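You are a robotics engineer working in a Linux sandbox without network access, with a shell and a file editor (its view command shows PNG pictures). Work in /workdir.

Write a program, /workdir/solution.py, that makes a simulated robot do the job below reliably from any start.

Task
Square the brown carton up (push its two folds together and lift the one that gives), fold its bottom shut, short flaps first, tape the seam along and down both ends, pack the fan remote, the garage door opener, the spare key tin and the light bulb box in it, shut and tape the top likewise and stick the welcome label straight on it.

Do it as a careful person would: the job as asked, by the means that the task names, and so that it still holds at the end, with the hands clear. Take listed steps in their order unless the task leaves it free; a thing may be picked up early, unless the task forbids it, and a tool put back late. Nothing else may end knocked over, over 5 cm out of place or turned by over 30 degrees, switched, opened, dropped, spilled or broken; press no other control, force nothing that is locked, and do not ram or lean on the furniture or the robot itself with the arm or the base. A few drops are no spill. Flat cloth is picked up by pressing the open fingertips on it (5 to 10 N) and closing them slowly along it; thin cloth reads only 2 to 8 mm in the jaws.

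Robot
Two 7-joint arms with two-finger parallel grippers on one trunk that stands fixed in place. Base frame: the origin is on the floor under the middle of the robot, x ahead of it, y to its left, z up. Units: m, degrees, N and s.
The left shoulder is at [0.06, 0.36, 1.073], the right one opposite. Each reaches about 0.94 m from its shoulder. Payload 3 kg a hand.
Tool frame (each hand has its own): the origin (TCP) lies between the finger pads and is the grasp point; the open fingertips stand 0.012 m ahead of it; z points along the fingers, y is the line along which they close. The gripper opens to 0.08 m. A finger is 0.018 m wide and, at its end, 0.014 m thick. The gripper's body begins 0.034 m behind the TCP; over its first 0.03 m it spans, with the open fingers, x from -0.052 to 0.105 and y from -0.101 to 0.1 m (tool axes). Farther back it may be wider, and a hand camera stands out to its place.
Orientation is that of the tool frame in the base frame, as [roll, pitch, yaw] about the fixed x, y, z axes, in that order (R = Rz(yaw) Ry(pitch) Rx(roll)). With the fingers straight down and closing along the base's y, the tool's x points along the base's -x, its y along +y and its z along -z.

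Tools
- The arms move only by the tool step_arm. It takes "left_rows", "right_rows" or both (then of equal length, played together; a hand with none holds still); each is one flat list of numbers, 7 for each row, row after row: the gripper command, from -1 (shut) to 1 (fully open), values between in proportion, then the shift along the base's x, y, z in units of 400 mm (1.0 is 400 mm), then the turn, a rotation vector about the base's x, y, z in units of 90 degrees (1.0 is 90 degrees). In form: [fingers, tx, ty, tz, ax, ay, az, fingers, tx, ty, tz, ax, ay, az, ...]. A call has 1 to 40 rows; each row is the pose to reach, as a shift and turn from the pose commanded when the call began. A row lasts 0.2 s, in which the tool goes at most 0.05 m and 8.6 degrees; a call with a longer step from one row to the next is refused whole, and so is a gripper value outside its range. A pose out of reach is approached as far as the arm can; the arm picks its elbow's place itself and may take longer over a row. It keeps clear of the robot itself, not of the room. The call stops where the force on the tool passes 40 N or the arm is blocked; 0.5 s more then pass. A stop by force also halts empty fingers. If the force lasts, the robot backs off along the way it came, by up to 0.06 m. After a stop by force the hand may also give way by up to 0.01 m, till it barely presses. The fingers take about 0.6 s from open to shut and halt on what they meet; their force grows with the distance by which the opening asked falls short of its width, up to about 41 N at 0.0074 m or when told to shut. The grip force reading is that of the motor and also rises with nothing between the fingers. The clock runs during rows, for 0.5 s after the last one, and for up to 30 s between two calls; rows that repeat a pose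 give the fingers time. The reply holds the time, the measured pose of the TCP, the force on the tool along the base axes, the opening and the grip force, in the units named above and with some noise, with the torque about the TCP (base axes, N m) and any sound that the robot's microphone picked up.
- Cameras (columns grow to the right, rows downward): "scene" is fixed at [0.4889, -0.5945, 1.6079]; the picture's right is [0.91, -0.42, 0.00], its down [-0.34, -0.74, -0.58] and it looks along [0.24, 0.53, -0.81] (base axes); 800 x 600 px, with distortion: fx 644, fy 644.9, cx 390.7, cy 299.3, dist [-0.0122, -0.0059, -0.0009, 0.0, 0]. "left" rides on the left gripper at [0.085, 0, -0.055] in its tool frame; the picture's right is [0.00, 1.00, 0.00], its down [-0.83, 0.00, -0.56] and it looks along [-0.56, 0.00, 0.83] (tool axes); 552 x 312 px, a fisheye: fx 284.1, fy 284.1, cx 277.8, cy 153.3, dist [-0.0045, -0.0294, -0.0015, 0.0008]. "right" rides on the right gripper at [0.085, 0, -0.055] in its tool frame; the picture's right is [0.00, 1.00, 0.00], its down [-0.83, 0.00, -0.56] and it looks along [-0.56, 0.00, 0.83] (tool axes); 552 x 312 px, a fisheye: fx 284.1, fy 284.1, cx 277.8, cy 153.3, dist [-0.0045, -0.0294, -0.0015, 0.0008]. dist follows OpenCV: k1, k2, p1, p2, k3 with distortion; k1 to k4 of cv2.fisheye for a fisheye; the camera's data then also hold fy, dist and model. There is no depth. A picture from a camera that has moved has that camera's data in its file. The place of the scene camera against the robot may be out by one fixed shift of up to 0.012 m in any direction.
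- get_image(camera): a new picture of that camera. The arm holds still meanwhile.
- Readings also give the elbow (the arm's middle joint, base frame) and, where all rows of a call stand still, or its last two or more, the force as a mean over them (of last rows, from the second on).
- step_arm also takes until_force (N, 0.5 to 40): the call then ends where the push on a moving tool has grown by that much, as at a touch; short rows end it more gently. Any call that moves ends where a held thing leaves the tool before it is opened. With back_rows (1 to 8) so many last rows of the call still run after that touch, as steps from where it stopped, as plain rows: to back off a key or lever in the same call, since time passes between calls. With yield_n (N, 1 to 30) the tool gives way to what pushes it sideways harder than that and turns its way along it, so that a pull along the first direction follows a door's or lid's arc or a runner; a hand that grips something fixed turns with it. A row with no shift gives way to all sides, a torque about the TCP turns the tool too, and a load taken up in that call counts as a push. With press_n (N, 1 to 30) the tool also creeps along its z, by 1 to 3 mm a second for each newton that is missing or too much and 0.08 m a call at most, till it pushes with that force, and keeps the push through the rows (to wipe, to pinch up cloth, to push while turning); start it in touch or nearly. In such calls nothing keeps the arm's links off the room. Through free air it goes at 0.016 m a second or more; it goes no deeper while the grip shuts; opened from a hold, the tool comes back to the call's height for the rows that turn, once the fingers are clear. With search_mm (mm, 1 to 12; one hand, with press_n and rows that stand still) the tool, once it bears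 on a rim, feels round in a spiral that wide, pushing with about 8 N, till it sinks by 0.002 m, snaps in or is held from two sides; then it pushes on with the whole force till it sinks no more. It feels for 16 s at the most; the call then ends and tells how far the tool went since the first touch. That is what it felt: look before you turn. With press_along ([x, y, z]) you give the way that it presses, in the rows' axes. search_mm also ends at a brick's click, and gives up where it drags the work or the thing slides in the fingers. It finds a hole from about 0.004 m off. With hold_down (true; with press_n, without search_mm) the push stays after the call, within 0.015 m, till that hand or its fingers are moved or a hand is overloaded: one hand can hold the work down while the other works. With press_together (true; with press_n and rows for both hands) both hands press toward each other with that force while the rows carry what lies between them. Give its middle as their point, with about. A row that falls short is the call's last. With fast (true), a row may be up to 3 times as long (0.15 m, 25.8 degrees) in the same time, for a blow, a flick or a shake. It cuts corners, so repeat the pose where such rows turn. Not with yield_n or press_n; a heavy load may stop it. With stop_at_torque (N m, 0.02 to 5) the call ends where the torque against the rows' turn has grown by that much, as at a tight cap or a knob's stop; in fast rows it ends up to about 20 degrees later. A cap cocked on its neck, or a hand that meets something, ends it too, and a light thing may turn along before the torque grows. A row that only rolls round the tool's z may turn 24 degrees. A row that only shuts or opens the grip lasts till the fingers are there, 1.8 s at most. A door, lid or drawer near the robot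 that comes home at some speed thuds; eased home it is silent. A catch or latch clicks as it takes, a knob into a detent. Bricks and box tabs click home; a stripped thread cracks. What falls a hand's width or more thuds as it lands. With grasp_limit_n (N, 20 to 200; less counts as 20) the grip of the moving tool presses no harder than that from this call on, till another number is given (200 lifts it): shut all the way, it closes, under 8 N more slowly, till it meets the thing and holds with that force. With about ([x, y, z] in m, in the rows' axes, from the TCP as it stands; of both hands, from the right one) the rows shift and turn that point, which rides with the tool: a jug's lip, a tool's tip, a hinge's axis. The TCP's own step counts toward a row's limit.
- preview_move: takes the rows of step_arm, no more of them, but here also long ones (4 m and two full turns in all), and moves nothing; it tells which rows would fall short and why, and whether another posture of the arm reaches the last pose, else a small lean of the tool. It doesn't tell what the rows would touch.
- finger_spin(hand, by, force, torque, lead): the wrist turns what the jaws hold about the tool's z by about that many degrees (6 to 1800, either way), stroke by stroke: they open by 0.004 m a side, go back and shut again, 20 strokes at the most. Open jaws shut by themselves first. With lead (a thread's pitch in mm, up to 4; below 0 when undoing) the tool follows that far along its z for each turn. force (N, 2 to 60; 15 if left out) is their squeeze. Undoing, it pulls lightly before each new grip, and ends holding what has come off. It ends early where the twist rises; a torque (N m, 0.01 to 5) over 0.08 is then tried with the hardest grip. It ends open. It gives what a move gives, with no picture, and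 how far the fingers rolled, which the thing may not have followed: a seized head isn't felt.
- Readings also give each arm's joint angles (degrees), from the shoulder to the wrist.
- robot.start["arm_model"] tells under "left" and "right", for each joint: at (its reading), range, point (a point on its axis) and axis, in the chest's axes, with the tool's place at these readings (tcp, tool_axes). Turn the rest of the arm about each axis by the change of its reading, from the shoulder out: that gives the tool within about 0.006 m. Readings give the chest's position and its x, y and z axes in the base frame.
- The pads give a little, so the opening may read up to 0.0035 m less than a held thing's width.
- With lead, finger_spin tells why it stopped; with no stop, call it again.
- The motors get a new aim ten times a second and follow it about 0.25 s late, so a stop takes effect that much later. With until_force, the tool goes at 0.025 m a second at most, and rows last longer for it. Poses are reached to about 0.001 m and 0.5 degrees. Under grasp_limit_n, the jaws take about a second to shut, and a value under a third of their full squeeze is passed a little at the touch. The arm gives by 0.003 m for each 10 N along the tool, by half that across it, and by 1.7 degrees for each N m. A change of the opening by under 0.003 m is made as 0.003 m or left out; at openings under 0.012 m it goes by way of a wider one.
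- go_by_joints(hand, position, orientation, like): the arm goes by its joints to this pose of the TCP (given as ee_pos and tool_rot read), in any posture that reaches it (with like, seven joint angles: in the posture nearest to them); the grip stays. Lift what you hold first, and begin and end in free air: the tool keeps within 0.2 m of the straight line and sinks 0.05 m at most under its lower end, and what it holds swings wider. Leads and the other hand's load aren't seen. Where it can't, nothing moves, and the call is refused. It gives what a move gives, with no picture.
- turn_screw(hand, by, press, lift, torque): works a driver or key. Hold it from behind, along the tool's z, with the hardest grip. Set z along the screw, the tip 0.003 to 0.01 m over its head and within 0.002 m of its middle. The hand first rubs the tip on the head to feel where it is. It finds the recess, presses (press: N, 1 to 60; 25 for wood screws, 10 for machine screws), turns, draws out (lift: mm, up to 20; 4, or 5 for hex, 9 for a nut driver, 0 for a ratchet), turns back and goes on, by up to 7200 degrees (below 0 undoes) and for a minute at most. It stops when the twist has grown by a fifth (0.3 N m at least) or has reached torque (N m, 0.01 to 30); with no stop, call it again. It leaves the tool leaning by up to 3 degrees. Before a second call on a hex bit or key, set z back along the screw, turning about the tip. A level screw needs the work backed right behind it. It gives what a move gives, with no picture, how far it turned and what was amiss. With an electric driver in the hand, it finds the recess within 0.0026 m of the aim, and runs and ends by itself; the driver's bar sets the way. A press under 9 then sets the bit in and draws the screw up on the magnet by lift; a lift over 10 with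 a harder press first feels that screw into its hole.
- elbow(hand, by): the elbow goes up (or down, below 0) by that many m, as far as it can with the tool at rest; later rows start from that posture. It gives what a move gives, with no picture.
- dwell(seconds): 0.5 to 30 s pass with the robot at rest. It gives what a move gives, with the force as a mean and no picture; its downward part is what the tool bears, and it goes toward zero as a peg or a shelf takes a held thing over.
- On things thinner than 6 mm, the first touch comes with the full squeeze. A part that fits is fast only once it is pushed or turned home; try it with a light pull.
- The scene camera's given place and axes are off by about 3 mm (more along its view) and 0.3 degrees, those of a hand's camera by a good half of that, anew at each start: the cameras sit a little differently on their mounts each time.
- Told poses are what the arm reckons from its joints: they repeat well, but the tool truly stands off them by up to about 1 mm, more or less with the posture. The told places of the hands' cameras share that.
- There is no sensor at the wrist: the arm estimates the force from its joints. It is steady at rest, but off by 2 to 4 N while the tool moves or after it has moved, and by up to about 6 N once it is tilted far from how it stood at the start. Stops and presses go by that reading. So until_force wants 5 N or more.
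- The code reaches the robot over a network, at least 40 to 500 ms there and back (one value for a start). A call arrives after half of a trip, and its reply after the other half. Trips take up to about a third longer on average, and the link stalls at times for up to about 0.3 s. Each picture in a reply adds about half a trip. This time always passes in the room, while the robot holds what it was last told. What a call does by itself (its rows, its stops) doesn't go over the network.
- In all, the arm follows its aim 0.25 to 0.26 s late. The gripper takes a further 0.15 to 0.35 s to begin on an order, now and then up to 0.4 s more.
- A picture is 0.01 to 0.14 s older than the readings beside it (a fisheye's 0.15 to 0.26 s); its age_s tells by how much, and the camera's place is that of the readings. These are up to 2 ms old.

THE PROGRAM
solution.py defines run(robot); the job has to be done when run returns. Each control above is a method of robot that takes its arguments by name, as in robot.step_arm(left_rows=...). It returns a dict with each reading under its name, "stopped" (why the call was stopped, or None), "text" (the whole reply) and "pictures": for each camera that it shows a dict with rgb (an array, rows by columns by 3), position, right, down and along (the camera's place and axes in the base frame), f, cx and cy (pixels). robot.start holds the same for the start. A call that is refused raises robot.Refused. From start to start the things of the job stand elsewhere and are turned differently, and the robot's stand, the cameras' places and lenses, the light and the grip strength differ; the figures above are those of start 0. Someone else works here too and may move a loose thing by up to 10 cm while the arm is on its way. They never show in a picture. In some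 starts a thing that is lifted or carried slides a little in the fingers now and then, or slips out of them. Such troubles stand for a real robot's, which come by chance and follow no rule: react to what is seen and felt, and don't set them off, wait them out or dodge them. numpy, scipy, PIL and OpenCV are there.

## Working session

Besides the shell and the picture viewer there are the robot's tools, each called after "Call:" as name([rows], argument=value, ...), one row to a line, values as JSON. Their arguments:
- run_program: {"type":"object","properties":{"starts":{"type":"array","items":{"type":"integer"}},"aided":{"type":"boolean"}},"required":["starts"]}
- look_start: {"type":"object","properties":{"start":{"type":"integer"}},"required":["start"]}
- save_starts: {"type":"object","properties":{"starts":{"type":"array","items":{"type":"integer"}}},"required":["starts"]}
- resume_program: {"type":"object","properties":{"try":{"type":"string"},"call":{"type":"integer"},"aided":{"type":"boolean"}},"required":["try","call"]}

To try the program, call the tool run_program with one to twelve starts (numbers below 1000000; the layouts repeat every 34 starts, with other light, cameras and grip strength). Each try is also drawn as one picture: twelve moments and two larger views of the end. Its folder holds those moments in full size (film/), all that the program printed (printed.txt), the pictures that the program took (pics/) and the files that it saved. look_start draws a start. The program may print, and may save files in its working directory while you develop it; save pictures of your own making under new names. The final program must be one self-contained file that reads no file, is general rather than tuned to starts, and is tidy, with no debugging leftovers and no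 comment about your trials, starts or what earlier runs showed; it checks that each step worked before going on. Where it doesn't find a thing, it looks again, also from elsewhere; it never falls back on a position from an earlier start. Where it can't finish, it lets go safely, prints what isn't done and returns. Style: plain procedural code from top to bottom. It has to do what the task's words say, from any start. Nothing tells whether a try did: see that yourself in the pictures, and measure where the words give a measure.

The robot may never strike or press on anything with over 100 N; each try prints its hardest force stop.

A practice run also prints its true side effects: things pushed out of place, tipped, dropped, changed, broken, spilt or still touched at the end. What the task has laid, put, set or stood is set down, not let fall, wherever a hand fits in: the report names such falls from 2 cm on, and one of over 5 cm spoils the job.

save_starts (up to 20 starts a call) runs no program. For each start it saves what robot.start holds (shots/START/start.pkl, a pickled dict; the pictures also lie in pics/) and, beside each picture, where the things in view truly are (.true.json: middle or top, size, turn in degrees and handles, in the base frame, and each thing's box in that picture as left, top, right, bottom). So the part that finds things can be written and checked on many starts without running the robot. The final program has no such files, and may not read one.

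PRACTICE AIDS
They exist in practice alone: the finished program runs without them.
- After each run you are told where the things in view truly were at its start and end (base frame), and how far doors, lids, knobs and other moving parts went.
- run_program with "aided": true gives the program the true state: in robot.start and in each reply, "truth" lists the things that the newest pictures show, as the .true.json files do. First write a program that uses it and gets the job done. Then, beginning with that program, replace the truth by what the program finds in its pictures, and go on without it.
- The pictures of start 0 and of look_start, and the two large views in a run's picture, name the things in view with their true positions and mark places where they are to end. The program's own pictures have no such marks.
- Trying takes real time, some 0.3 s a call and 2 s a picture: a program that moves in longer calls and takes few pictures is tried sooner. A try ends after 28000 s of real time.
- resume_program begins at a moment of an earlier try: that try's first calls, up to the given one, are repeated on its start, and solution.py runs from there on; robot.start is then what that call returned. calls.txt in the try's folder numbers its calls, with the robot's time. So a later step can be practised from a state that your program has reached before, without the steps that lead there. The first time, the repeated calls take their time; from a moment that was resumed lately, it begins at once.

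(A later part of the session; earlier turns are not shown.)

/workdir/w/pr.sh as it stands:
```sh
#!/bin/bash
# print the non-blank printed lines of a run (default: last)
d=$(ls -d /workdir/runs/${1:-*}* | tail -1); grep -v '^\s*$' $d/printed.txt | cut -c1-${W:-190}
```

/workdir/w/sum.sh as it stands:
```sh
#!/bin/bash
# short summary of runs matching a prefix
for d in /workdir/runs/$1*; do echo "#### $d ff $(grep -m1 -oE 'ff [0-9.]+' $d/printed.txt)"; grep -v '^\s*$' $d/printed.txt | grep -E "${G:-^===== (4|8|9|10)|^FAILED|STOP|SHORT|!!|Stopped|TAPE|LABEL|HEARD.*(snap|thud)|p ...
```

Call:
run_program(starts=[230,231,232,233,234,235,236,237,238,239], aided=true)

```text
start 230: the program ran to its end; ended at 1266 s after 517 calls; force stops 2, the hardest at 40 N; side effects: none; picture: runs/128_start230/film.png
truly, at the start (base frame, m): brown carton middle [0.529, -0.137, 0.742], turned -83.0 degrees; fan remote middle [0.501, 0.095, 0.75], turned -2.0 degrees; brown carton inside top [0.484, -0.142, 0.823], turned -83.0 degrees; garage door opener middle [0.636, 0.073, 0.75], turned -153.0 degrees; spare key tin middle [0.595, 0.217, 0.752], turned 25.0 degrees; light bulb box middle [0.71, 0.238, 0.759], turned 169.0 degrees; welcome label middle [0.813, 0.116, 0.815], turned -110.0 degrees; brown carton back top flap middle [0.639, -0.285, 0.751], turned to 0.0 degrees (shut 90.0, open 0.0); brown carton back wall middle [0.548, -0.296, 0.751], turned to 178.0 degrees (shut 90.0, open 0.0); brown carton front top flap middle [0.619, -0.126, 0.742], turned to 0.0 degrees (shut 90.0, open 0.0); brown carton left top flap middle [0.612, -0.097, 0.748], turned to 0.0 degrees (shut 90.0, open 0.0); brown carton right top flap middle [0.638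, -0.315, 0.745], turned to -0.0 degrees (shut 90.0, open 0.0); brown carton left wall middle [0.525, -0.107, 0.748], turned to 2.0 degrees (shut 90.0, open 0.0); brown carton right wall middle [0.552, -0.326, 0.745], turned to 2.0 degrees (shut 90.0, open 0.0); brown carton back bottom flap middle [0.457, -0.307, 0.751], turned to 0.0 degrees (shut 90.0, open 0.0); brown carton front bottom flap middle [0.438, -0.148, 0.742], turned to 0.0 degrees (shut 90.0, open 0.0)
truly, at the end (base frame, m): brown carton middle [0.602, -0.158, 0.792], turned 9.0 degrees; welcome label middle [0.609, -0.199, 0.845], turned -80.0 degrees; red tape gun middle [0.62, -0.511, 0.769], turned 7.0 degrees; brown carton back top flap middle [0.62, -0.28, 0.843], turned to 90.2 degrees (shut 90.0, open 0.0); brown carton back wall middle [0.627, -0.32, 0.792], turned to 89.5 degrees (shut 90.0, open 0.0); brown carton left top flap middle [0.544, -0.251, 0.839], turned to 90.3 degrees (shut 90.0, open 0.0); brown carton left wall middle [0.504, -0.257, 0.792], turned to 90.5 degrees (shut 90.0, open 0.0); brown carton right top flap middle [0.684, -0.227, 0.839], turned to 90.4 degrees (shut 90.0, open 0.0); brown carton front top flap middle [0.608, -0.198, 0.843], turned to 90.3 degrees (shut 90.0, open 0.0); brown carton right wall middle [0.724, -0.221, 0.792], turned to 90.5 degrees (shut 90.0, open 0.0)
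truly, parts that move: brown carton back top flap turns from 90 (shut) to 0 (open) degrees: 0 at the start, -17.2 to 90.4 on the way, 90.2 at the end; brown carton back wall turns from 90 (shut) to 0 (open) degrees: 178 at the start, 45 to 178 on the way, 89.5 at the end; brown carton front top flap turns from 90 (shut) to 0 (open) degrees: 0 at the start, -18.2 to 90.4 on the way, 90.3 at the end; brown carton left top flap turns from 90 (shut) to 0 (open) degrees: 0 at the start, 0 to 150.6 on the way, 90.3 at the end; brown carton right top flap turns from 90 (shut) to 0 (open) degrees: -0 at the start, -0 to 150.7 on the way, 90.4 at the end; brown carton left wall turns from 90 (shut) to 0 (open) degrees: 2 at the start, 2 to 135 on the way, 90.5 at the end; brown carton right wall turns from 90 (shut) to 0 (open) degrees: 2 at the start, 2 to 135 on the way, 90.5 at the end; brown carton back bottom flap turns from 90 (shut) to 0 (open) degrees: 0 at the start, 0 to 90.4 on the way, 90 at the end
 [0.609, -0.199, 0.845], 'size': [0.076, 0.114, 0.0], 'yaw': -80.0, 'tilt': 0, 'foot_top_z': [0.844, 0.845]}
===== 10 putting the tape gun back t1258 call 514
  pic 99 right
   locate tape gun sure 0.93 [ 0.6204 -0.51  ] 7.8 err [0.4 1. ] 0.8 z0.769 tilt 0
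The carton is packed, taped and labelled.

start 231: the program ran to its end; ended at 1325 s after 501 calls; force stops 0; side effects: none; picture: runs/128_start231/film.png
truly, at the start (base frame, m): brown carton middle [0.627, -0.158, 0.742], turned -65.0 degrees; fan remote middle [0.597, 0.153, 0.75], turned -3.0 degrees; brown carton inside top [0.586, -0.176, 0.823], turned -65.0 degrees; garage door opener middle [0.516, 0.051, 0.75], turned 136.0 degrees; spare key tin middle [0.65, 0.058, 0.752], turned -14.0 degrees; light bulb box middle [0.61, 0.231, 0.759], turned 152.0 degrees; welcome label middle [0.785, 0.112, 0.815], turned -101.0 degrees; brown carton back bottom flap middle [0.61, -0.341, 0.751], turned to 0.0 degrees (shut 90.0, open 0.0); globe bulb middle [0.53, 0.488, 0.772], turned -90.0 degrees; brown carton back wall middle [0.693, -0.303, 0.751], turned to 178.0 degrees (shut 90.0, open 0.0); brown carton right bottom flap middle [0.627, -0.367, 0.745], turned to -0.0 degrees (shut 90.0, open 0.0); brown carton right wall middle [0.706, -0.331, 0.745], turned to 2.0 degrees (shut 90.0, open 0.0); brown carton front bottom flap middle [0.544, -0.196, 0.742], turned to 0.0 degrees (shut 90.0, open 0.0); brown carton back top flap middle [0.776, -0.265, 0.751], turned to 0.0 degrees (shut 90.0, open 0.0); brown carton left bottom flap middle [0.535, -0.167, 0.748], turned to 0.0 degrees (shut 90.0, open 0.0); finial nut middle [0.53, 0.532, 0.774], turned -90.0 degrees
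truly, at the end (base frame, m): brown carton middle [0.6, -0.158, 0.792], turned 9.0 degrees; welcome label middle [0.608, -0.2, 0.845], turned -81.0 degrees; red tape gun middle [0.692, -0.508, 0.769], turned 12.0 degrees; brown carton back top flap middle [0.618, -0.28, 0.843], turned to 90.2 degrees (shut 90.0, open 0.0); brown carton back wall middle [0.624, -0.32, 0.792], turned to 89.5 degrees (shut 90.0, open 0.0); brown carton left top flap middle [0.542, -0.251, 0.839], turned to 90.7 degrees (shut 90.0, open 0.0); brown carton right top flap middle [0.683, -0.228, 0.839], turned to 90.8 degrees (shut 90.0, open 0.0); brown carton front top flap middle [0.607, -0.199, 0.843], turned to 90.3 degrees (shut 90.0, open 0.0); brown carton left wall middle [0.502, -0.257, 0.792], turned to 90.5 degrees (shut 90.0, open 0.0); brown carton right wall middle [0.723, -0.222, 0.792], turned to 90.5 degrees (shut 90.0, open 0.0)
truly, parts that move: brown carton back bottom flap turns from 90 (shut) to 0 (open) degrees: 0 at the start, 0 to 90.4 on the way, 90 at the end; brown carton back wall turns from 90 (shut) to 0 (open) degrees: 178 at the start, 45.3 to 178 on the way, 89.5 at the end; brown carton right bottom flap turns from 90 (shut) to 0 (open) degrees: -0 at the start, -0 to 151.3 on the way, 89.8 at the end; brown carton right wall turns from 90 (shut) to 0 (open) degrees: 2 at the start, 2 to 134.7 on the way, 90.5 at the end; brown carton front bottom flap turns from 90 (shut) to 0 (open) degrees: 0 at the start, 0 to 90.4 on the way, 90 at the end; brown carton back top flap turns from 90 (shut) to 0 (open) degrees: 0 at the start, -18.6 to 90.4 on the way, 90.2 at the end; brown carton left bottom flap turns from 90 (shut) to 0 (open) degrees: 0 at the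 start, 0 to 150.5 on the way, 89.8 at the end; brown carton left top flap turns from 90 (shut) to 0 (open) degrees: 0 at the start, 0 to 151.1 on the way, 90.7 at the end
[0.608, -0.2, 0.845], 'size': [0.076, 0.114, 0.0], 'yaw': -81.0, 'tilt': 0, 'foot_top_z': [0.844, 0.845]}
===== 10 putting the tape gun back t1315 call 498
  pic 97 right
   locate tape gun sure 0.80 [ 0.6935 -0.5084] 13.0 err [ 1.5 -0.4] 1.0 z0.769 tilt 0
The carton is packed, taped and labelled.

start 232: the program ran to its end; ended at 1137 s after 503 calls; force stops 0; side effects: none; picture: runs/128_start232/film.png
truly, at the start (base frame, m): brown carton middle [0.665, -0.26, 0.742], turned -90.0 degrees; fan remote middle [0.58, -0.08, 0.75], turned -2.0 degrees; brown carton inside top [0.621, -0.26, 0.823], turned -90.0 degrees; garage door opener middle [0.511, 0.099, 0.75], turned 73.0 degrees; spare key tin middle [0.615, 0.096, 0.752], turned -176.0 degrees; light bulb box middle [0.68, 0.015, 0.759], turned -3.0 degrees; welcome label middle [0.805, -0.02, 0.815], turned -90.0 degrees; brown carton back bottom flap middle [0.574, -0.42, 0.751], turned to 0.0 degrees (shut 90.0, open 0.0); brown carton back wall middle [0.665, -0.42, 0.751], turned to 178.0 degrees (shut 90.0, open 0.0); brown carton front bottom flap middle [0.574, -0.26, 0.742], turned to 0.0 degrees (shut 90.0, open 0.0); brown carton left bottom flap middle [0.578, -0.23, 0.748], turned to 0.0 degrees (shut 90.0, open 0.0); brown carton right bottom flap middle [0.578, -0.45, 0.745], turned to -0.0 degrees (shut 90.0, open 0.0); globe bulb middle [0.58, 0.338, 0.772], turned -90.0 degrees; brown carton left wall middle [0.665, -0.23, 0.748], turned to 2.0 degrees (shut 90.0, open 0.0); brown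 carton right wall middle [0.665, -0.45, 0.745], turned to 2.0 degrees (shut 90.0, open 0.0); brown carton back top flap middle [0.756, -0.42, 0.751], turned to 0.0 degrees (shut 90.0, open 0.0)
truly, at the end (base frame, m): brown carton middle [0.601, -0.153, 0.792], turned 10.0 degrees; welcome label middle [0.613, -0.192, 0.845], turned -80.0 degrees; red tape gun middle [0.691, -0.621, 0.769], turned 11.0 degrees
truly, parts that move: brown carton back bottom flap turns from 90 (shut) to 0 (open) degrees: 0 at the start, -0.1 to 90.4 on the way, 90 at the end; brown carton back wall turns from 90 (shut) to 0 (open) degrees: 178 at the start, 45 to 178 on the way, 89.8 at the end; brown carton front bottom flap turns from 90 (shut) to 0 (open) degrees: 0 at the start, -0.1 to 90.4 on the way, 90 at the end; brown carton left bottom flap turns from 90 (shut) to 0 (open) degrees: 0 at the start, 0 to 150.7 on the way, 89.8 at the end; brown carton right bottom flap turns from 90 (shut) to 0 (open) degrees: -0 at the start, -0 to 150.5 on the way, 89.8 at the end; brown carton left wall turns from 90 (shut) to 0 (open) degrees: 2 at the start, 2 to 135 on the way, 90.2 at the end; brown carton right wall turns from 90 (shut) to 0 (open) degrees: 2 at the start, 2 to 135 on the way, 90.2 at the end; brown carton back top flap turns from 90 (shut) to 0 (open) degrees: 0 at the start, -17.2 to 90.4 on the way, 90.3 at the end
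.613, -0.192, 0.845], 'size': [0.076, 0.114, 0.0], 'yaw': -80.0, 'tilt': 0, 'foot_top_z': [0.844, 0.845]}
===== 10 putting the tape gun back t1126 call 498
  pic 98 right
   locate tape gun sure 0.88 [ 0.6912 -0.6217] 11.3 err [ 0.2 -0.7] 0.3 z0.769 tilt 0
The carton is packed, taped and labelled.

start 233: the program ran to its end; ended at 1295 s after 521 calls; force stops 0; side effects: none; picture: runs/128_start233/film.png
truly, at the start (base frame, m): brown carton middle [0.678, -0.126, 0.742], turned -103.0 degrees; fan remote middle [0.676, 0.244, 0.75], turned -153.0 degrees; brown carton inside top [0.634, -0.115, 0.823], turned -103.0 degrees; garage door opener middle [0.664, 0.074, 0.75], turned 136.0 degrees; spare key tin middle [0.775, 0.055, 0.752], turned 6.0 degrees; light bulb box middle [0.738, 0.166, 0.759], turned 1.0 degrees; welcome label middle [0.861, 0.197, 0.815], turned -104.0 degrees; globe bulb middle [0.63, 0.488, 0.772], turned -90.0 degrees; finial nut middle [0.63, 0.532, 0.774], turned -90.0 degrees; brown carton back bottom flap middle [0.552, -0.26, 0.751], turned to 0.0 degrees (shut 90.0, open 0.0); brown carton front bottom flap middle [0.589, -0.105, 0.742], turned to 0.0 degrees (shut 90.0, open 0.0); brown carton left bottom flap middle [0.6, -0.076, 0.748], turned to 0.0 degrees (shut 90.0, open 0.0); center post middle [0.63, 0.575, 0.791], turned -90.0 degrees; brown carton back wall middle [0.641, -0.281, 0.751], turned to 178.0 degrees (shut 90.0, open 0.0); brown carton right bottom flap middle [0.549, -0.29, 0.745], turned to -0.0 degrees (shut 90.0, open 0.0); brown carton left wall middle [0.685, -0.096, 0.748], turned to 2.0 degrees (shut 90.0, open 0.0)
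truly, at the end (base frame, m): brown carton middle [0.6, -0.158, 0.792], turned 10.0 degrees; welcome label middle [0.607, -0.202, 0.845], turned -80.0 degrees; red tape gun middle [0.766, -0.516, 0.769], turned 17.0 degrees; brown carton back top flap middle [0.616, -0.28, 0.843], turned to 90.2 degrees (shut 90.0, open 0.0); brown carton back wall middle [0.622, -0.32, 0.792], turned to 88.4 degrees (shut 90.0, open 0.0); brown carton right top flap middle [0.681, -0.226, 0.839], turned to 90.6 degrees (shut 90.0, open 0.0); brown carton left top flap middle [0.541, -0.252, 0.839], turned to 90.2 degrees (shut 90.0, open 0.0); brown carton right wall middle [0.721, -0.22, 0.792], turned to 91.6 degrees (shut 90.0, open 0.0); brown carton front top flap middle [0.606, -0.198, 0.843], turned to 90.2 degrees (shut 90.0, open 0.0); brown carton back bottom flap middle [0.616, -0.28, 0.742], turned to 90.0 degrees (shut 90.0, open 0.0); brown carton left wall middle [0.501, -0.258, 0.792], turned to 91.6 degrees (shut 90.0, open 0.0); globe bulb middle [0.63, 0.488, 0.772], turned -90.0 degrees
truly, parts that move: brown carton back bottom flap turns from 90 (shut) to 0 (open) degrees: 0 at the start, 0 to 90.3 on the way, 90 at the end; brown carton front bottom flap turns from 90 (shut) to 0 (open) degrees: 0 at the start, 0 to 90.3 on the way, 90 at the end; brown carton left bottom flap turns from 90 (shut) to 0 (open) degrees: 0 at the start, 0 to 150.9 on the way, 89.7 at the end; brown carton back wall turns from 90 (shut) to 0 (open) degrees: 178 at the start, 45 to 178 on the way, 88.4 at the end; brown carton right bottom flap turns from 90 (shut) to 0 (open) degrees: -0 at the start, -0 to 151.1 on the way, 89.7 at the end; brown carton left wall turns from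 90 (shut) to 0 (open) degrees: 2 at the start, 2 to 135 on the way, 91.6 at the end; brown carton right wall turns from 90 (shut) to 0 (open) degrees: 2 at the start, 2 to 135 on the way, 91.6 at the end; brown carton right top flap turns from 90 (shut) to 0 (open) degrees: -0 at the start, -0.4 to 151 on the way, 90.6 at the end
0.607, -0.202, 0.845], 'size': [0.076, 0.114, 0.0], 'yaw': -80.0, 'tilt': 0, 'foot_top_z': [0.844, 0.845]}
===== 10 putting the tape gun back t1287 call 518
  pic 103 right
   locate tape gun sure 0.99 [ 0.7675 -0.5139] 17.4 err [1.5 2.1] 0.4 z0.769 tilt 0
The carton is packed, taped and labelled.

start 234: the program ran to its end; ended at 1263 s after 497 calls; force stops 1, the hardest at 40 N; side effects: none; picture: runs/128_start234/film.png
truly, at the start (base frame, m): brown carton middle [0.557, -0.128, 0.742], turned -68.0 degrees; fan remote middle [0.654, 0.23, 0.75], turned 163.0 degrees; brown carton inside top [0.515, -0.145, 0.823], turned -68.0 degrees; garage door opener middle [0.499, 0.044, 0.75], turned -162.0 degrees; spare key tin middle [0.624, 0.119, 0.752], turned -24.0 degrees; light bulb box middle [0.539, 0.139, 0.759], turned -91.0 degrees; welcome label middle [0.781, 0.088, 0.815], turned -91.0 degrees; brown carton back bottom flap middle [0.531, -0.311, 0.751], turned to 0.0 degrees (shut 90.0, open 0.0); brown carton back wall middle [0.615, -0.277, 0.751], turned to 178.0 degrees (shut 90.0, open 0.0); brown carton front bottom flap middle [0.472, -0.162, 0.742], turned to 0.0 degrees (shut 90.0, open 0.0); brown carton left bottom flap middle [0.464, -0.133, 0.748], turned to 0.0 degrees (shut 90.0, open 0.0); brown carton left wall middle [0.546, -0.1, 0.748], turned to 2.0 degrees (shut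 90.0, open 0.0); brown carton back top flap middle [0.7, -0.244, 0.751], turned to 0.0 degrees (shut 90.0, open 0.0); brown carton front top flap middle [0.642, -0.095, 0.742], turned to 0.0 degrees (shut 90.0, open 0.0); brown carton left top flap middle [0.627, -0.068, 0.748], turned to 0.0 degrees (shut 90.0, open 0.0); red tape gun middle [0.636, -0.454, 0.769], turned 17.0 degrees
truly, at the end (base frame, m): brown carton middle [0.597, -0.159, 0.792], turned 9.0 degrees; welcome label middle [0.606, -0.205, 0.845], turned -80.0 degrees; brown carton back top flap middle [0.616, -0.28, 0.843], turned to 90.2 degrees (shut 90.0, open 0.0); red tape gun middle [0.638, -0.453, 0.769], turned 17.0 degrees; brown carton back wall middle [0.623, -0.321, 0.792], turned to 89.7 degrees (shut 90.0, open 0.0); brown carton left top flap middle [0.54, -0.252, 0.839], turned to 90.5 degrees (shut 90.0, open 0.0); brown carton right top flap middle [0.68, -0.228, 0.839], turned to 90.7 degrees (shut 90.0, open 0.0); brown carton front top flap middle [0.604, -0.199, 0.843], turned to 90.3 degrees (shut 90.0, open 0.0); brown carton left wall middle [0.5, -0.258, 0.792], turned to 90.3 degrees (shut 90.0, open 0.0); brown carton right wall middle [0.72, -0.222, 0.792], turned to 90.3 degrees (shut 90.0, open 0.0); brown carton front bottom flap middle [0.604, -0.199, 0.742], turned to 90.0 degrees (shut 90.0, open 0.0); carton leaflet middle [0.962, -0.292, 0.873], turned -100.0 degrees
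truly, parts that move: brown carton back bottom flap turns from 90 (shut) to 0 (open) degrees: 0 at the start, 0 to 90.4 on the way, 90 at the end; brown carton back wall turns from 90 (shut) to 0 (open) degrees: 178 at the start, 45 to 178 on the way, 89.7 at the end; brown carton front bottom flap turns from 90 (shut) to 0 (open) degrees: 0 at the start, -0.2 to 90.4 on the way, 90 at the end; brown carton left bottom flap turns from 90 (shut) to 0 (open) degrees: 0 at the start, 0 to 150.8 on the way, 89.7 at the end; brown carton left wall turns from 90 (shut) to 0 (open) degrees: 2 at the start, 2 to 135 on the way, 90.3 at the end; brown carton back top flap turns from 90 (shut) to 0 (open) degrees: 0 at the start, -17 to 90.4 on the way, 90.2 at the end; brown carton front top flap turns from 90 (shut) to 0 (open) degrees: 0 at the start, -17.8 to 90.4 on the way, 90.3 at the end; brown carton left top flap turns from 90 (shut) to 0 (open) degrees: 0 at the start, 0 to 150.9 on the way, 90.5 at the end
.606, -0.205, 0.845], 'size': [0.076, 0.114, 0.0], 'yaw': -80.0, 'tilt': 0, 'foot_top_z': [0.845, 0.845]}
===== 10 putting the tape gun back t1255 call 494
  pic 97 right
   locate tape gun sure 0.92 [ 0.6389 -0.453 ] 18.1 err [ 0.9 -0. ] 1.1 z0.769 tilt 0
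The carton is packed, taped and labelled.

start 235: the program ran to its end; ended at 1152 s after 502 calls; force stops 0; side effects: none; picture: runs/128_start235/film.png
truly, at the start (base frame, m): brown carton middle [0.629, -0.203, 0.742], turned -80.0 degrees; fan remote middle [0.57, 0.083, 0.75], turned 3.0 degrees; brown carton inside top [0.585, -0.211, 0.823], turned -80.0 degrees; garage door opener middle [0.567, 0.166, 0.75], turned -149.0 degrees; spare key tin middle [0.692, 0.064, 0.752], turned 21.0 degrees; light bulb box middle [0.694, 0.187, 0.759], turned -44.0 degrees; welcome label middle [0.829, 0.129, 0.815], turned -115.0 degrees; brown carton left bottom flap middle [0.537, -0.189, 0.748], turned to 0.0 degrees (shut 90.0, open 0.0); brown carton front bottom flap middle [0.539, -0.219, 0.742], turned to 0.0 degrees (shut 90.0, open 0.0); brown carton left wall middle [0.623, -0.173, 0.748], turned to 2.0 degrees (shut 90.0, open 0.0); globe bulb middle [0.58, 0.438, 0.772], turned -90.0 degrees; brown carton back bottom flap middle [0.567, -0.377, 0.751], turned to 0.0 degrees (shut 90.0, open 0.0); brown carton right bottom flap middle [0.577, -0.405, 0.745], turned to -0.0 degrees (shut 90.0, open 0.0); brown carton back wall middle [0.657, -0.36, 0.751], turned to 178.0 degrees (shut 90.0, open 0.0); finial nut middle [0.58, 0.482, 0.774], turned -90.0 degrees; brown carton right wall middle [0.663, -0.39, 0.745], turned to 2.0 degrees (shut 90.0, open 0.0)
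truly, at the end (base frame, m): brown carton middle [0.601, -0.158, 0.792], turned 10.0 degrees; welcome label middle [0.609, -0.198, 0.845], turned -80.0 degrees; red tape gun middle [0.763, -0.539, 0.769], turned 8.0 degrees; brown carton back top flap middle [0.619, -0.279, 0.843], turned to 90.3 degrees (shut 90.0, open 0.0); brown carton back wall middle [0.626, -0.32, 0.792], turned to 89.5 degrees (shut 90.0, open 0.0); brown carton right top flap middle [0.683, -0.226, 0.839], turned to 90.3 degrees (shut 90.0, open 0.0); brown carton left top flap middle [0.543, -0.251, 0.839], turned to 90.3 degrees (shut 90.0, open 0.0); brown carton right wall middle [0.724, -0.22, 0.792], turned to 90.5 degrees (shut 90.0, open 0.0); brown carton front top flap middle [0.607, -0.198, 0.843], turned to 90.3 degrees (shut 90.0, open 0.0); brown carton left wall middle [0.503, -0.257, 0.792], turned to 90.5 degrees (shut 90.0, open 0.0); globe bulb middle [0.58, 0.438, 0.772], turned -90.0 degrees; finial nut middle [0.58, 0.482, 0.774], turned -90.0 degrees; center post middle [0.58, 0.525, 0.791], turned -90.0 degrees
truly, parts that move: brown carton left bottom flap turns from 90 (shut) to 0 (open) degrees: 0 at the start, 0 to 151.6 on the way, 89.8 at the end; brown carton front bottom flap turns from 90 (shut) to 0 (open) degrees: 0 at the start, 0 to 90.4 on the way, 90 at the end; brown carton left wall turns from 90 (shut) to 0 (open) degrees: 2 at the start, 2 to 134.9 on the way, 90.5 at the end; brown carton back bottom flap turns from 90 (shut) to 0 (open) degrees: 0 at the start, 0 to 90.4 on the way, 90.1 at the end; brown carton right bottom flap turns from 90 (shut) to 0 (open) degrees: -0 at the start, -0 to 150.8 on the way, 89.8 at the end; brown carton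 back wall turns from 90 (shut) to 0 (open) degrees: 178 at the start, 45.1 to 178 on the way, 89.5 at the end; brown carton right wall turns from 90 (shut) to 0 (open) degrees: 2 at the start, 2 to 134.9 on the way, 90.5 at the end; brown carton back top flap turns from 90 (shut) to 0 (open) degrees: 0 at the start, -18 to 90.4 on the way, 90.3 at the end
0.609, -0.198, 0.845], 'size': [0.076, 0.114, 0.0], 'yaw': -80.0, 'tilt': 0, 'foot_top_z': [0.844, 0.845]}
===== 10 putting the tape gun back t1145 call 499
  pic 97 right
   locate tape gun sure 0.88 [ 0.761  -0.5395] 8.1 err [-2.  -0.5] 0.1 z0.769 tilt 0
The carton is packed, taped and labelled.

start 236: the program ran to its end; ended at 1208 s after 509 calls; force stops 0; side effects: none; picture: runs/128_start236/film.png
truly, at the start (base frame, m): brown carton middle [0.599, -0.133, 0.742], turned -57.0 degrees; fan remote middle [0.756, 0.22, 0.75], turned -18.0 degrees; brown carton inside top [0.562, -0.157, 0.823], turned -57.0 degrees; garage door opener middle [0.562, 0.21, 0.75], turned -134.0 degrees; spare key tin middle [0.746, 0.092, 0.752], turned 90.0 degrees; light bulb box middle [0.6, 0.119, 0.759], turned -10.0 degrees; welcome label middle [0.834, 0.09, 0.815], turned -87.0 degrees; brown carton back wall middle [0.686, -0.268, 0.751], turned to 178.0 degrees (shut 90.0, open 0.0); brown carton back bottom flap middle [0.609, -0.317, 0.751], turned to 0.0 degrees (shut 90.0, open 0.0); brown carton front bottom flap middle [0.522, -0.182, 0.742], turned to 0.0 degrees (shut 90.0, open 0.0); brown carton right bottom flap middle [0.628, -0.34, 0.745], turned to -0.0 degrees (shut 90.0, open 0.0); brown carton left wall middle [0.583, -0.108, 0.748], turned to 2.0 degrees (shut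 90.0, open 0.0); brown carton left bottom flap middle [0.51, -0.155, 0.748], turned to 0.0 degrees (shut 90.0, open 0.0); brown carton back top flap middle [0.763, -0.219, 0.751], turned to 0.0 degrees (shut 90.0, open 0.0); brown carton front top flap middle [0.676, -0.084, 0.742], turned to 0.0 degrees (shut 90.0, open 0.0); brown carton left top flap middle [0.657, -0.061, 0.748], turned to 0.0 degrees (shut 90.0, open 0.0)
truly, at the end (base frame, m): brown carton middle [0.603, -0.156, 0.792], turned 9.0 degrees; welcome label middle [0.611, -0.196, 0.845], turned -81.0 degrees; red tape gun middle [0.673, -0.491, 0.769], turned 17.0 degrees; brown carton back top flap middle [0.621, -0.278, 0.843], turned to 90.2 degrees (shut 90.0, open 0.0); brown carton back wall middle [0.628, -0.318, 0.792], turned to 89.4 degrees (shut 90.0, open 0.0); brown carton left top flap middle [0.545, -0.249, 0.839], turned to 90.6 degrees (shut 90.0, open 0.0); brown carton right top flap middle [0.686, -0.225, 0.839], turned to 90.5 degrees (shut 90.0, open 0.0); brown carton front top flap middle [0.61, -0.196, 0.843], turned to 90.3 degrees (shut 90.0, open 0.0); brown carton left wall middle [0.505, -0.255, 0.792], turned to 90.6 degrees (shut 90.0, open 0.0); brown carton right wall middle [0.726, -0.219, 0.792], turned to 90.6 degrees (shut 90.0, open 0.0)
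truly, parts that move: brown carton back wall turns from 90 (shut) to 0 (open) degrees: 178 at the start, 45.1 to 178 on the way, 89.4 at the end; brown carton back bottom flap turns from 90 (shut) to 0 (open) degrees: 0 at the start, 0 to 90.3 on the way, 90 at the end; brown carton front bottom flap turns from 90 (shut) to 0 (open) degrees: 0 at the start, -0.2 to 90.4 on the way, 90 at the end; brown carton right bottom flap turns from 90 (shut) to 0 (open) degrees: -0 at the start, -0 to 150.8 on the way, 89.8 at the end; brown carton left wall turns from 90 (shut) to 0 (open) degrees: 2 at the start, 2 to 134.9 on the way, 90.6 at the end; brown carton left bottom flap turns from 90 (shut) to 0 (open) degrees: 0 at the start, 0 to 151.2 on the way, 89.8 at the end; brown carton back top flap turns from 90 (shut) to 0 (open) degrees: 0 at the start, -17.6 to 90.4 on the way, 90.2 at the end; brown carton front top flap turns from 90 (shut) to 0 (open) degrees: 0 at the start, -17.9 to 90.3 on the way, 90.3 at the end
.611, -0.196, 0.845], 'size': [0.076, 0.114, 0.0], 'yaw': -81.0, 'tilt': 0, 'foot_top_z': [0.844, 0.845]}
===== 10 putting the tape gun back t1201 call 506
  pic 98 right
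   locate tape gun sure 0.91 [ 0.6725 -0.4928] 17.1 err [-0.5 -1.8] 0.1 z0.769 tilt 0
The carton is packed, taped and labelled.

start 237: the program ran to its end; ended at 1243 s after 511 calls; force stops 0; side effects: none; picture: runs/128_start237/film.png
truly, at the start (base frame, m): brown carton middle [0.665, -0.11, 0.742], turned -90.0 degrees; fan remote middle [0.555, 0.118, 0.75], turned 180.0 degrees; brown carton inside top [0.62, -0.11, 0.823], turned -90.0 degrees; garage door opener middle [0.716, 0.246, 0.75], turned -123.0 degrees; spare key tin middle [0.681, 0.069, 0.752], turned -15.0 degrees; light bulb box middle [0.555, 0.234, 0.759], turned -117.0 degrees; welcome label middle [0.805, 0.13, 0.815], turned -90.0 degrees; brown carton back bottom flap middle [0.574, -0.27, 0.751], turned to 0.0 degrees (shut 90.0, open 0.0); brown carton right bottom flap middle [0.578, -0.3, 0.745], turned to -0.0 degrees (shut 90.0, open 0.0); brown carton back wall middle [0.665, -0.27, 0.751], turned to 178.0 degrees (shut 90.0, open 0.0); brown carton right wall middle [0.665, -0.3, 0.745], turned to 2.0 degrees (shut 90.0, open 0.0); brown carton front bottom flap middle [0.574, -0.11, 0.742], turned to 0.0 degrees (shut 90.0, open 0.0); brown carton left bottom flap middle [0.578, -0.08, 0.748], turned to 0.0 degrees (shut 90.0, open 0.0); brown carton back top flap middle [0.756, -0.27, 0.751], turned to 0.0 degrees (shut 90.0, open 0.0); brown carton right top flap middle [0.753, -0.3, 0.745], turned to -0.0 degrees (shut 90.0, open 0.0); brown carton left wall middle [0.665, -0.08, 0.748], turned to 2.0 degrees (shut 90.0, open 0.0)
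truly, at the end (base frame, m): brown carton middle [0.602, -0.16, 0.792], turned 9.0 degrees; welcome label middle [0.607, -0.201, 0.845], turned -81.0 degrees; brown carton back top flap middle [0.619, -0.282, 0.843], turned to 90.3 degrees (shut 90.0, open 0.0); red tape gun middle [0.689, -0.471, 0.769], turned 11.0 degrees; brown carton back wall middle [0.626, -0.322, 0.792], turned to 89.2 degrees (shut 90.0, open 0.0); brown carton left top flap middle [0.544, -0.253, 0.839], turned to 90.6 degrees (shut 90.0, open 0.0); brown carton right top flap middle [0.684, -0.229, 0.839], turned to 90.0 degrees (shut 90.0, open 0.0); brown carton front top flap middle [0.609, -0.2, 0.843], turned to 90.3 degrees (shut 90.0, open 0.0); brown carton left wall middle [0.504, -0.259, 0.792], turned to 90.8 degrees (shut 90.0, open 0.0); brown carton right wall middle [0.724, -0.224, 0.792], turned to 90.8 degrees (shut 90.0, open 0.0)
truly, parts that move: brown carton back bottom flap turns from 90 (shut) to 0 (open) degrees: 0 at the start, 0 to 90.4 on the way, 90 at the end; brown carton right bottom flap turns from 90 (shut) to 0 (open) degrees: -0 at the start, -0 to 150.9 on the way, 89.8 at the end; brown carton back wall turns from 90 (shut) to 0 (open) degrees: 178 at the start, 45 to 178 on the way, 89.2 at the end; brown carton right wall turns from 90 (shut) to 0 (open) degrees: 2 at the start, 2 to 135 on the way, 90.8 at the end; brown carton front bottom flap turns from 90 (shut) to 0 (open) degrees: 0 at the start, -0.2 to 90.4 on the way, 90 at the end; brown carton left bottom flap turns from 90 (shut) to 0 (open) degrees: 0 at the start, 0 to 150.8 on the way, 89.8 at the end; brown carton back top flap turns from 90 (shut) to 0 (open) degrees: 0 at the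 start, -17.6 to 90.4 on the way, 90.3 at the end; brown carton right top flap turns from 90 (shut) to 0 (open) degrees: -0 at the start, -0 to 150.1 on the way, 90 at the end
607, -0.201, 0.845], 'size': [0.076, 0.114, 0.0], 'yaw': -81.0, 'tilt': 0, 'foot_top_z': [0.844, 0.846]}
===== 10 putting the tape gun back t1236 call 508
  pic 102 right
   locate tape gun sure 0.99 [ 0.6877 -0.4701] 11.6 err [-1.3  0.9] 0.6 z0.769 tilt 0
The carton is packed, taped and labelled.

start 238: the program ran to its end; ended at 1317 s after 504 calls; force stops 0; side effects: none; picture: runs/128_start238/film.png
truly, at the start (base frame, m): brown carton middle [0.694, -0.146, 0.742], turned -96.0 degrees; fan remote middle [0.654, 0.112, 0.75], turned 140.0 degrees; brown carton inside top [0.65, -0.141, 0.823], turned -96.0 degrees; garage door opener middle [0.556, 0.174, 0.75], turned 100.0 degrees; spare key tin middle [0.659, 0.225, 0.752], turned 6.0 degrees; light bulb box middle [0.753, 0.131, 0.759], turned 95.0 degrees; welcome label middle [0.86, 0.104, 0.815], turned -77.0 degrees; brown carton front bottom flap middle [0.603, -0.136, 0.742], turned to 0.0 degrees (shut 90.0, open 0.0); brown carton left bottom flap middle [0.61, -0.106, 0.748], turned to 0.0 degrees (shut 90.0, open 0.0); brown carton back bottom flap middle [0.586, -0.295, 0.751], turned to 0.0 degrees (shut 90.0, open 0.0); brown carton right bottom flap middle [0.586, -0.325, 0.745], turned to -0.0 degrees (shut 90.0, open 0.0); brown carton left wall middle [0.697, -0.116, 0.748], turned to 2.0 degrees (shut 90.0, open 0.0); brown carton back wall middle [0.677, -0.305, 0.751], turned to 178.0 degrees (shut 90.0, open 0.0); brown carton right wall middle [0.673, -0.335, 0.745], turned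 to 2.0 degrees (shut 90.0, open 0.0); brown carton left top flap middle [0.784, -0.125, 0.748], turned to 0.0 degrees (shut 90.0, open 0.0); brown carton front top flap middle [0.785, -0.156, 0.742], turned to 0.0 degrees (shut 90.0, open 0.0)
truly, at the end (base frame, m): brown carton middle [0.598, -0.157, 0.792], turned 9.0 degrees; welcome label middle [0.603, -0.2, 0.845], turned -81.0 degrees; red tape gun middle [0.745, -0.498, 0.769], turned 3.0 degrees; brown carton back top flap middle [0.616, -0.279, 0.843], turned to 90.3 degrees (shut 90.0, open 0.0); brown carton back wall middle [0.622, -0.319, 0.792], turned to 89.4 degrees (shut 90.0, open 0.0); brown carton right top flap middle [0.68, -0.227, 0.839], turned to 90.6 degrees (shut 90.0, open 0.0); brown carton left top flap middle [0.54, -0.25, 0.839], turned to 90.3 degrees (shut 90.0, open 0.0); brown carton right wall middle [0.721, -0.221, 0.792], turned to 90.6 degrees (shut 90.0, open 0.0); brown carton front top flap middle [0.605, -0.198, 0.843], turned to 90.3 degrees (shut 90.0, open 0.0); brown carton left wall middle [0.5, -0.256, 0.792], turned to 90.6 degrees (shut 90.0, open 0.0)
truly, parts that move: brown carton front bottom flap turns from 90 (shut) to 0 (open) degrees: 0 at the start, 0 to 90.4 on the way, 90 at the end; brown carton left bottom flap turns from 90 (shut) to 0 (open) degrees: 0 at the start, 0 to 149.6 on the way, 89.8 at the end; brown carton back bottom flap turns from 90 (shut) to 0 (open) degrees: 0 at the start, 0 to 90.4 on the way, 90.1 at the end; brown carton right bottom flap turns from 90 (shut) to 0 (open) degrees: -0 at the start, -0 to 150.3 on the way, 89.8 at the end; brown carton left wall turns from 90 (shut) to 0 (open) degrees: 2 at the start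, 2 to 135 on the way, 90.6 at the end; brown carton back wall turns from 90 (shut) to 0 (open) degrees: 178 at the start, 45 to 178 on the way, 89.4 at the end; brown carton right wall turns from 90 (shut) to 0 (open) degrees: 2 at the start, 2 to 135 on the way, 90.6 at the end; brown carton left top flap turns from 90 (shut) to 0 (open) degrees: 0 at the start, -0.1 to 150.4 on the way, 90.3 at the end
 [0.603, -0.2, 0.845], 'size': [0.076, 0.114, 0.0], 'yaw': -81.0, 'tilt': 0, 'foot_top_z': [0.844, 0.846]}
===== 10 putting the tape gun back t1308 call 501
  pic 98 right
   locate tape gun sure 0.96 [ 0.7459 -0.4987] 3.2 err [ 0.9 -0.7] 0.2 z0.769 tilt 0
The carton is packed, taped and labelled.

start 239: the program ran to its end; ended at 1322 s after 494 calls; force stops 0; side effects: none; picture: runs/128_start239/film.png
truly, at the start (base frame, m): brown carton middle [0.615, -0.16, 0.742], turned -90.0 degrees; fan remote middle [0.487, 0.071, 0.75], turned 138.0 degrees; brown carton inside top [0.57, -0.16, 0.823], turned -90.0 degrees; garage door opener middle [0.532, 0.177, 0.75], turned -49.0 degrees; spare key tin middle [0.65, 0.02, 0.752], turned 2.0 degrees; light bulb box middle [0.65, 0.159, 0.759], turned 104.0 degrees; welcome label middle [0.755, 0.08, 0.815], turned -90.0 degrees; brown carton left bottom flap middle [0.528, -0.13, 0.748], turned to 0.0 degrees (shut 90.0, open 0.0); brown carton front bottom flap middle [0.524, -0.16, 0.742], turned to 0.0 degrees (shut 90.0, open 0.0); brown carton back bottom flap middle [0.524, -0.32, 0.751], turned to 0.0 degrees (shut 90.0, open 0.0); brown carton left wall middle [0.615, -0.13, 0.748], turned to 2.0 degrees (shut 90.0, open 0.0); brown carton right bottom flap middle [0.528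, -0.35, 0.745], turned to -0.0 degrees (shut 90.0, open 0.0); brown carton back wall middle [0.615, -0.32, 0.751], turned to 178.0 degrees (shut 90.0, open 0.0); label feeder middle [0.781, 0.08, 0.777], turned -90.0 degrees; brown carton right wall middle [0.615, -0.35, 0.745], turned to 2.0 degrees (shut 90.0, open 0.0); brown carton left top flap middle [0.702, -0.13, 0.748], turned to 0.0 degrees (shut 90.0, open 0.0)
truly, at the end (base frame, m): brown carton middle [0.6, -0.156, 0.792], turned 9.0 degrees; welcome label middle [0.608, -0.197, 0.845], turned -81.0 degrees; red tape gun middle [0.642, -0.518, 0.769], turned 11.0 degrees; brown carton back top flap middle [0.619, -0.277, 0.843], turned to 90.3 degrees (shut 90.0, open 0.0); brown carton back wall middle [0.626, -0.317, 0.792], turned to 90.1 degrees (shut 90.0, open 0.0); brown carton left top flap middle [0.543, -0.248, 0.839], turned to 90.7 degrees (shut 90.0, open 0.0); brown carton right top flap middle [0.683, -0.225, 0.839], turned to 90.5 degrees (shut 90.0, open 0.0); brown carton left wall middle [0.502, -0.255, 0.792], turned to 89.9 degrees (shut 90.0, open 0.0); brown carton front top flap middle [0.606, -0.196, 0.843], turned to 90.3 degrees (shut 90.0, open 0.0); brown carton right wall middle [0.723, -0.219, 0.792], turned to 89.9 degrees (shut 90.0, open 0.0); globe bulb middle [0.53, 0.438, 0.772], turned -90.0 degrees; finial nut middle [0.53, 0.482, 0.774], turned -90.0 degrees; center post middle [0.53, 0.525, 0.791], turned -90.0 degrees; small parts holder middle [0.53, 0.525, 0.75], turned -90.0 degrees
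truly, parts that move: brown carton left bottom flap turns from 90 (shut) to 0 (open) degrees: 0 at the start, 0 to 150.9 on the way, 89.8 at the end; brown carton front bottom flap turns from 90 (shut) to 0 (open) degrees: 0 at the start, -0.1 to 90.5 on the way, 90 at the end; brown carton back bottom flap turns from 90 (shut) to 0 (open) degrees: 0 at the start, -0.1 to 90.5 on the way, 90 at the end; brown carton left wall turns from 90 (shut) to 0 (open) degrees: 2 at the start, 2 to 134.9 on the way, 89.9 at the end; brown carton right bottom flap turns from 90 (shut) to 0 (open) degrees: -0 at the start, -0 to 150.7 on the way, 89.8 at the end; brown carton back wall turns from 90 (shut) to 0 (open) degrees: 178 at the start, 45.1 to 178 on the way, 90.1 at the end; brown carton right wall turns from 90 (shut) to 0 (open) degrees: 2 at the start, 2 to 134.9 on the way, 89.9 at the end; brown carton left top flap turns from 90 (shut) to 0 (open) degrees: 0 at the start, 0 to 151 on the way, 90.7 at the end
.608, -0.197, 0.845], 'size': [0.076, 0.114, 0.0], 'yaw': -81.0, 'tilt': 0, 'foot_top_z': [0.844, 0.846]}
===== 10 putting the tape gun back t1313 call 491
  pic 97 right
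   locate tape gun sure 0.77 [ 0.6419 -0.5168] 11.5 err [-0.1  1.2] 0.5 z0.769 tilt 0
The carton is packed, taped and labelled.
```

```bash
cd /workdir/w; G='^FAILED|STOP|SHORT|!!|Stopped|HEARD.*(snap, rip|thud)|TAPE' W=170 ./sum.sh 128 | sed -E 's/; the commanded.*//'
```

```text
#### /workdir/runs/128_start230 ff ff 42.1
   STOP stopped in row 10 (right hand): the force on the tool passed its limit at 40 N (the readings are from after the stop)
   STOP stopped in row 10 (right hand): the force on the tool passed its limit at 40 N (the readings are from after the stop)
TAPE [1. 1. 1.]
TAPE [1. 1. 1.]
#### /workdir/runs/128_start231 ff ff 26.2
TAPE [1. 1. 1.]
TAPE [1. 1. 1.]
#### /workdir/runs/128_start232 ff ff 36.5
TAPE [1. 1. 1.]
TAPE [1. 1. 1.]
#### /workdir/runs/128_start233 ff ff 40.0
TAPE [1. 1. 1.]
FAILED Failed("the spare key tin isn't in the fingers") ['fetch_and_put:1627', 'relay:1578', 'grip_item:1561', 'grip:680', 'need:29']
   SHORT t566 |l [0.763, 0.054, 1.105] F[0.6, -0.2, 1.2] w0.0199 |r [0.42, -0.56, 1.14] F[0.7, 1.5, -1.0] w0.0798
TAPE [1. 1. 1.]
#### /workdir/runs/128_start234 ff ff 25.2
   STOP stopped in row 9 (right hand): the force on the tool passed its limit at 40 N (the readings are from after the stop)
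TAPE [1. 1. 1.]
   HEARD t1131 heard: snap, rip
TAPE [1. 1. 1.]
#### /workdir/runs/128_start235 ff ff 39.8
TAPE [1. 1. 1.]
TAPE [1. 1. 1.]
#### /workdir/runs/128_start236 ff ff 34.0
TAPE [1. 1. 1.]
TAPE [1. 1. 1.]
#### /workdir/runs/128_start237 ff ff 24.6
TAPE [1. 1. 1.]
   HEARD t1114 heard: snap, rip
TAPE [1. 1. 1.]
#### /workdir/runs/128_start238 ff ff 27.0
TAPE [1. 1. 1.]
   HEARD t1179 heard: snap, rip, snap, rip
TAPE [1. 1. 1.]
#### /workdir/runs/128_start239 ff ff 34.6
TAPE [1. 1. 1.]
   HEARD t1181 heard: snap, rip, snap, rip
TAPE [1. 1. 1.]
```

```bash
cd /workdir/w; for s in 230 234; do W=190 ./pr.sh 128_start$s | grep -vE '^  pic' | grep -B7 -A6 "STOP.*40 N" | sed -E 's/; the commanded.*//'; echo; done; sed -n '/^# -.* squaring/,/^# -.*turning the carton over/p' p3_carton.py
```

```text
   locate flat carton sure 0.95 [ 0.5395 -0.2169] -82.9 
on t94 |r [0.544, -0.247, 0.765] F[-0.9, -2.4, 11.2] w0.0798
[ 0.5432 -0.2467  0.775 ]
   locate flat carton sure 0.94 [ 0.6013 -0.3749] -90.1 
push -0.016 t122 |l [0.604, -0.168, 0.756] F[-0.4, 13.5, 2.7] w0.0399 |r [0.601, -0.519, 0.768] F[-1.2, -16.1, 0.2] w0.0802
push -0.028 t126 |l [0.606, -0.164, 0.756] F[-1.6, 24.3, 5.7] w0.0399 |r [0.602, -0.514, 0.777] F[-1.1, -27.0, 2.4] w0.0802
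100 t137 |l [0.604, -0.116, 0.754] F[0.3, 13.8, -0.4] w0.0399 |r [0.602, -0.336, 0.916] F[-0.8, -16.2, 4.4] w0.0802
   STOP stopped in row 10 (right hand): the force on the tool passed its limit at 40 N (the readings are from after the stop)
133 t148 |l [0.603, 0.061, 1.044] F[-0.4, -0.6, 0.4] w0.0399 |r [0.601, -0.254, 0.879] F[-1.8, -0.5, 3.2] w0.0798
   carton [0.85 0.86 0.86 0.86]
BOX [ 0.6007 -0.2893] yaw -90.0 skew -40.6 err [-79.8  61.2] 1.0 true skew 47.5  bbf=0 btf=0 bw=137.5 lbf=0 rbf=-0 rw=42.5
ANGLE 44
100 t184 |l [0.603, -0.11, 0.754] F[0.8, 12.2, -1.9] w0.0399 |r [0.602, -0.33, 0.916] F[0.8, -14.8, 4.7] w0.0802
   STOP stopped in row 10 (right hand): the force on the tool passed its limit at 40 N (the readings are from after the stop)
133 t196 |l [0.602, 0.068, 1.044] F[1.9, -1.2, 0.0] w0.0399 |r [0.601, -0.248, 0.879] F[-0.8, -0.3, 3.2] w0.0798
   carton [0.78 0.79 0.42 0.42]
BOX [ 0.5982 -0.3187] yaw -90.4 skew -31.3 err [-81.3  -3.3] -0.4 true skew -1.8  bbf=0 btf=0 bw=88.2 lbf=0 lw=91.8 rbf=-0 rtf=-0 rw=91.8
ANGLE 91
===== 3 shutting and taping the bottom t214 call 87
   carton [0.77 0.77 0.42 0.41]

   locate flat carton sure 0.91 [ 0.5871 -0.2043] -68.3 err [ 0.1 -2.1] -0.3
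on t99 |r [0.598, -0.232, 0.765] F[-1.7, 0.4, 9.9] w0.0799
[ 0.5981 -0.2322  0.775 ]
   locate flat carton sure 0.95 [ 0.6059 -0.3779] -93.7 err [ 0.4 -1.1] 0.3
push -0.016 t129 |l [0.62, -0.172, 0.755] F[-0.5, 12.3, 2.0] w0.04 |r [0.597, -0.522, 0.768] F[-1.4, -13.6, 0.4] w0.0801
push -0.028 t133 |l [0.623, -0.167, 0.755] F[0.5, 24.9, 4.2] w0.04 |r [0.597, -0.515, 0.776] F[-1.8, -25.5, 2.1] w0.0801
100 t145 |l [0.626, -0.119, 0.754] F[2.7, 14.7, -1.5] w0.04 |r [0.61, -0.338, 0.916] F[-2.7, -12.9, 6.2] w0.0801
   STOP stopped in row 9 (right hand): the force on the tool passed its limit at 40 N (the readings are from after the stop)
133 t156 |l [0.635, 0.059, 1.044] F[0.9, 0.5, -1.4] w0.04 |r [0.614, -0.257, 0.879] F[-0.8, 1.2, 3.7] w0.0799
   carton [0.8  0.8  0.39 0.39]
BOX [ 0.6078 -0.324 ] yaw -94.6 skew -1.4 err [-80.7   1.1] -0.6 true skew -1.8  bbf=0 btf=0 bw=88.2 lbf=0 lw=91.8 rbf=-0 rtf=-0 rw=91.8
ANGLE 91
===== 3 shutting and taping the bottom t175 call 71
   carton [0.81 0.81 0.4  0.4 ]

# ---------------------------------------------------------------- squaring

FLAT_SPOT = vec(0.60, -0.38, 0)
FOLD_SPOT = vec(0.60, -0.32, 0)
TAPE_SPOT = vec(0.612, -0.24, 0)
PACK_SPOT = vec(0.60, -0.40, 0)
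SEAM_YAW = 9                    # for taping and packing: keeps the right arm within its reach at both ends


def fetch_flat():
    """See to it that the flat carton lies at its spot, its folds to the left and right."""
    for _ in range(9):
        centre, along = see(FLAT, 0.42)
        turn = wrap(-90 - yaw_of(along))
        if np.linalg.norm(centre - FLAT_SPOT) < 0.02 and abs(turn) < 5:
            return
        if tried(slide, at_height(centre + along * 0.03, 0.775), frame(-UP, -left_of(along)), centre, FLAT_SPOT, turn):
            S.places[FLAT] = FLAT_SPOT, -Y
    raise Failed("the flat carton won't slide into place")


def square_up(start, level):
    """Push the folds together, lift the right one and take the walls well past square, as they spring back.

    The walls begin at the angle start. Lying flat, the fold gives most easily when it is pushed at the height
    of its crease; level is the offset from there.
    """
    centre, along = S.box
    fold, hinge = centre - along * 0.11, centre + along * 0.11

    def corner(angle):
        return at_height(hinge, 0.7435) + 0.16 * (along * cos(angle) + UP * sin(angle))

    def finger_at(tip, side, tilt):
        """The right hand, wide open, with its outer (1) or inner (-1) fingertip at a point."""
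        R = frame(lean(-along, tilt), -left_of(along))
        return tip - side * 0.039 * (along * cos(tilt) - UP * sin(tilt)) - R[:, 2] * TIP, R, 0.078

    def lifter(angle, gap=-0.01, up=0.0):
        return finger_at(corner(angle) + along * gap + UP * (up + np.interp(angle, [40, 80], [level - 0.0005, -0.003])),
                         1, np.interp(angle, [40, 80], [10, 6]))

    def presser(angle, tilt=-8, clear=0.0):
        return finger_at(corner(angle) - along * np.interp(angle, [100, 135], [0.086, 0.078]) + UP * (clear + 0.001), -1, tilt)

    def backstop(angle, gap=0.0, up=0.0):
        out = 0.011 + gap + max(0.0, 0.043 - 0.055 * cos(angle) / sin(angle))
        return at_height(fold - along * out, TABLE + TIP + 0.003 + up), frame(-UP, -along), 0.04

    def fold_gives():
        gap, idle = 0.004, force("left")
        for angle, newtons in ((2, 9), (4.5, 23)):
            while (idle - force("left")) @ along < newtons and gap > -0.036:
                gap -= 0.004
                go("right", lifter(angle, gap + 0.004), lifter(angle, gap), step=0.003, touch=True)
            rb(f'push {gap:.3f}')
        lift = (lifter(a, np.interp(a, [6, 22], [gap, -0.01])) for a in range(6, 39, 2))
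        return ((idle - force("left")) @ along > 15 and go("right", *lift, step=0.008, touch=True, may_stop=True)
                and (idle - force("left")) @ along < 15)

    for hand, (p, R, opening) in zip(HANDS, (backstop(start, 0.012, 0.06), lifter(start, 0.012, 0.06))):
        reach(hand, p, R, height=0.97, opening=opening)
    move([backstop(start, 0.012, 0.004)], [lifter(start, 0.012, 0.004)], step=0.012)
    move([backstop(start)], [lifter(start, 0.004)], step=0.004, hold=1)
    if start < 10 and not fold_gives():
        go("right", lifter(2, 0.0), lifter(2, 0.02), step=0.008, may_stop=True)
        move([backstop(2, 0.012), backstop(2, 0.012, 0.1)], [(None,), lifter(2, 0.012, 0.1)], may_stop=True)
        raise Failed("the carton's fold doesn't give")
    angles = range(100, max(start, 38), -4)[::-1]
    move([backstop(a) for a in angles], [lifter(a) for a in angles], step=0.008, touch=HANDS); rb(100)
    need(any(go("right", presser(100, 6), presser(100), step=0.002, turn=2, touch=True, may_stop=True) for _ in range(3)),
         "the hand can't get on top of the carton")
    go("left", backstop(100, 0.015, 0.01), backstop(100, 0.035, 0.12), backstop(100, 0.18, 0.29))
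    go("right", *(presser(a) for a in range(103, 134, 3)), step=0.008, touch=True); rb(133)
    wait(8)
    go("right", *(presser(a, clear=0.006 + (133 - a) * 0.0007) for a in range(128, 90, -6)), step=0.012)
    shift("right", UP * 0.08)


def wall_angle():
    """Find the carton that lies on its side, and tell how far its short walls have risen."""
    slants = (0, 30, 60, 87)
    number = see_carton(*map(tube_shape, slants))
    return round(90 - slants[number] - S.skew)


def open_carton():
    angle = 0
    for level in (0, 0.001, -0.001, 0.002, 0, 0):
        if angle < 10:
            fetch_flat()
            angle, S.box = 2, (S.places[FLAT][0] - S.places[FLAT][1] * 0.08, S.places[FLAT][1])
        tried(square_up, angle, level)
        angle = wall_angle(); dbg('ANGLE', angle)
        if angle > 78:
            return
    raise Failed("the carton won't open")


# ---------------------------------------------------------------- turning the carton over
```

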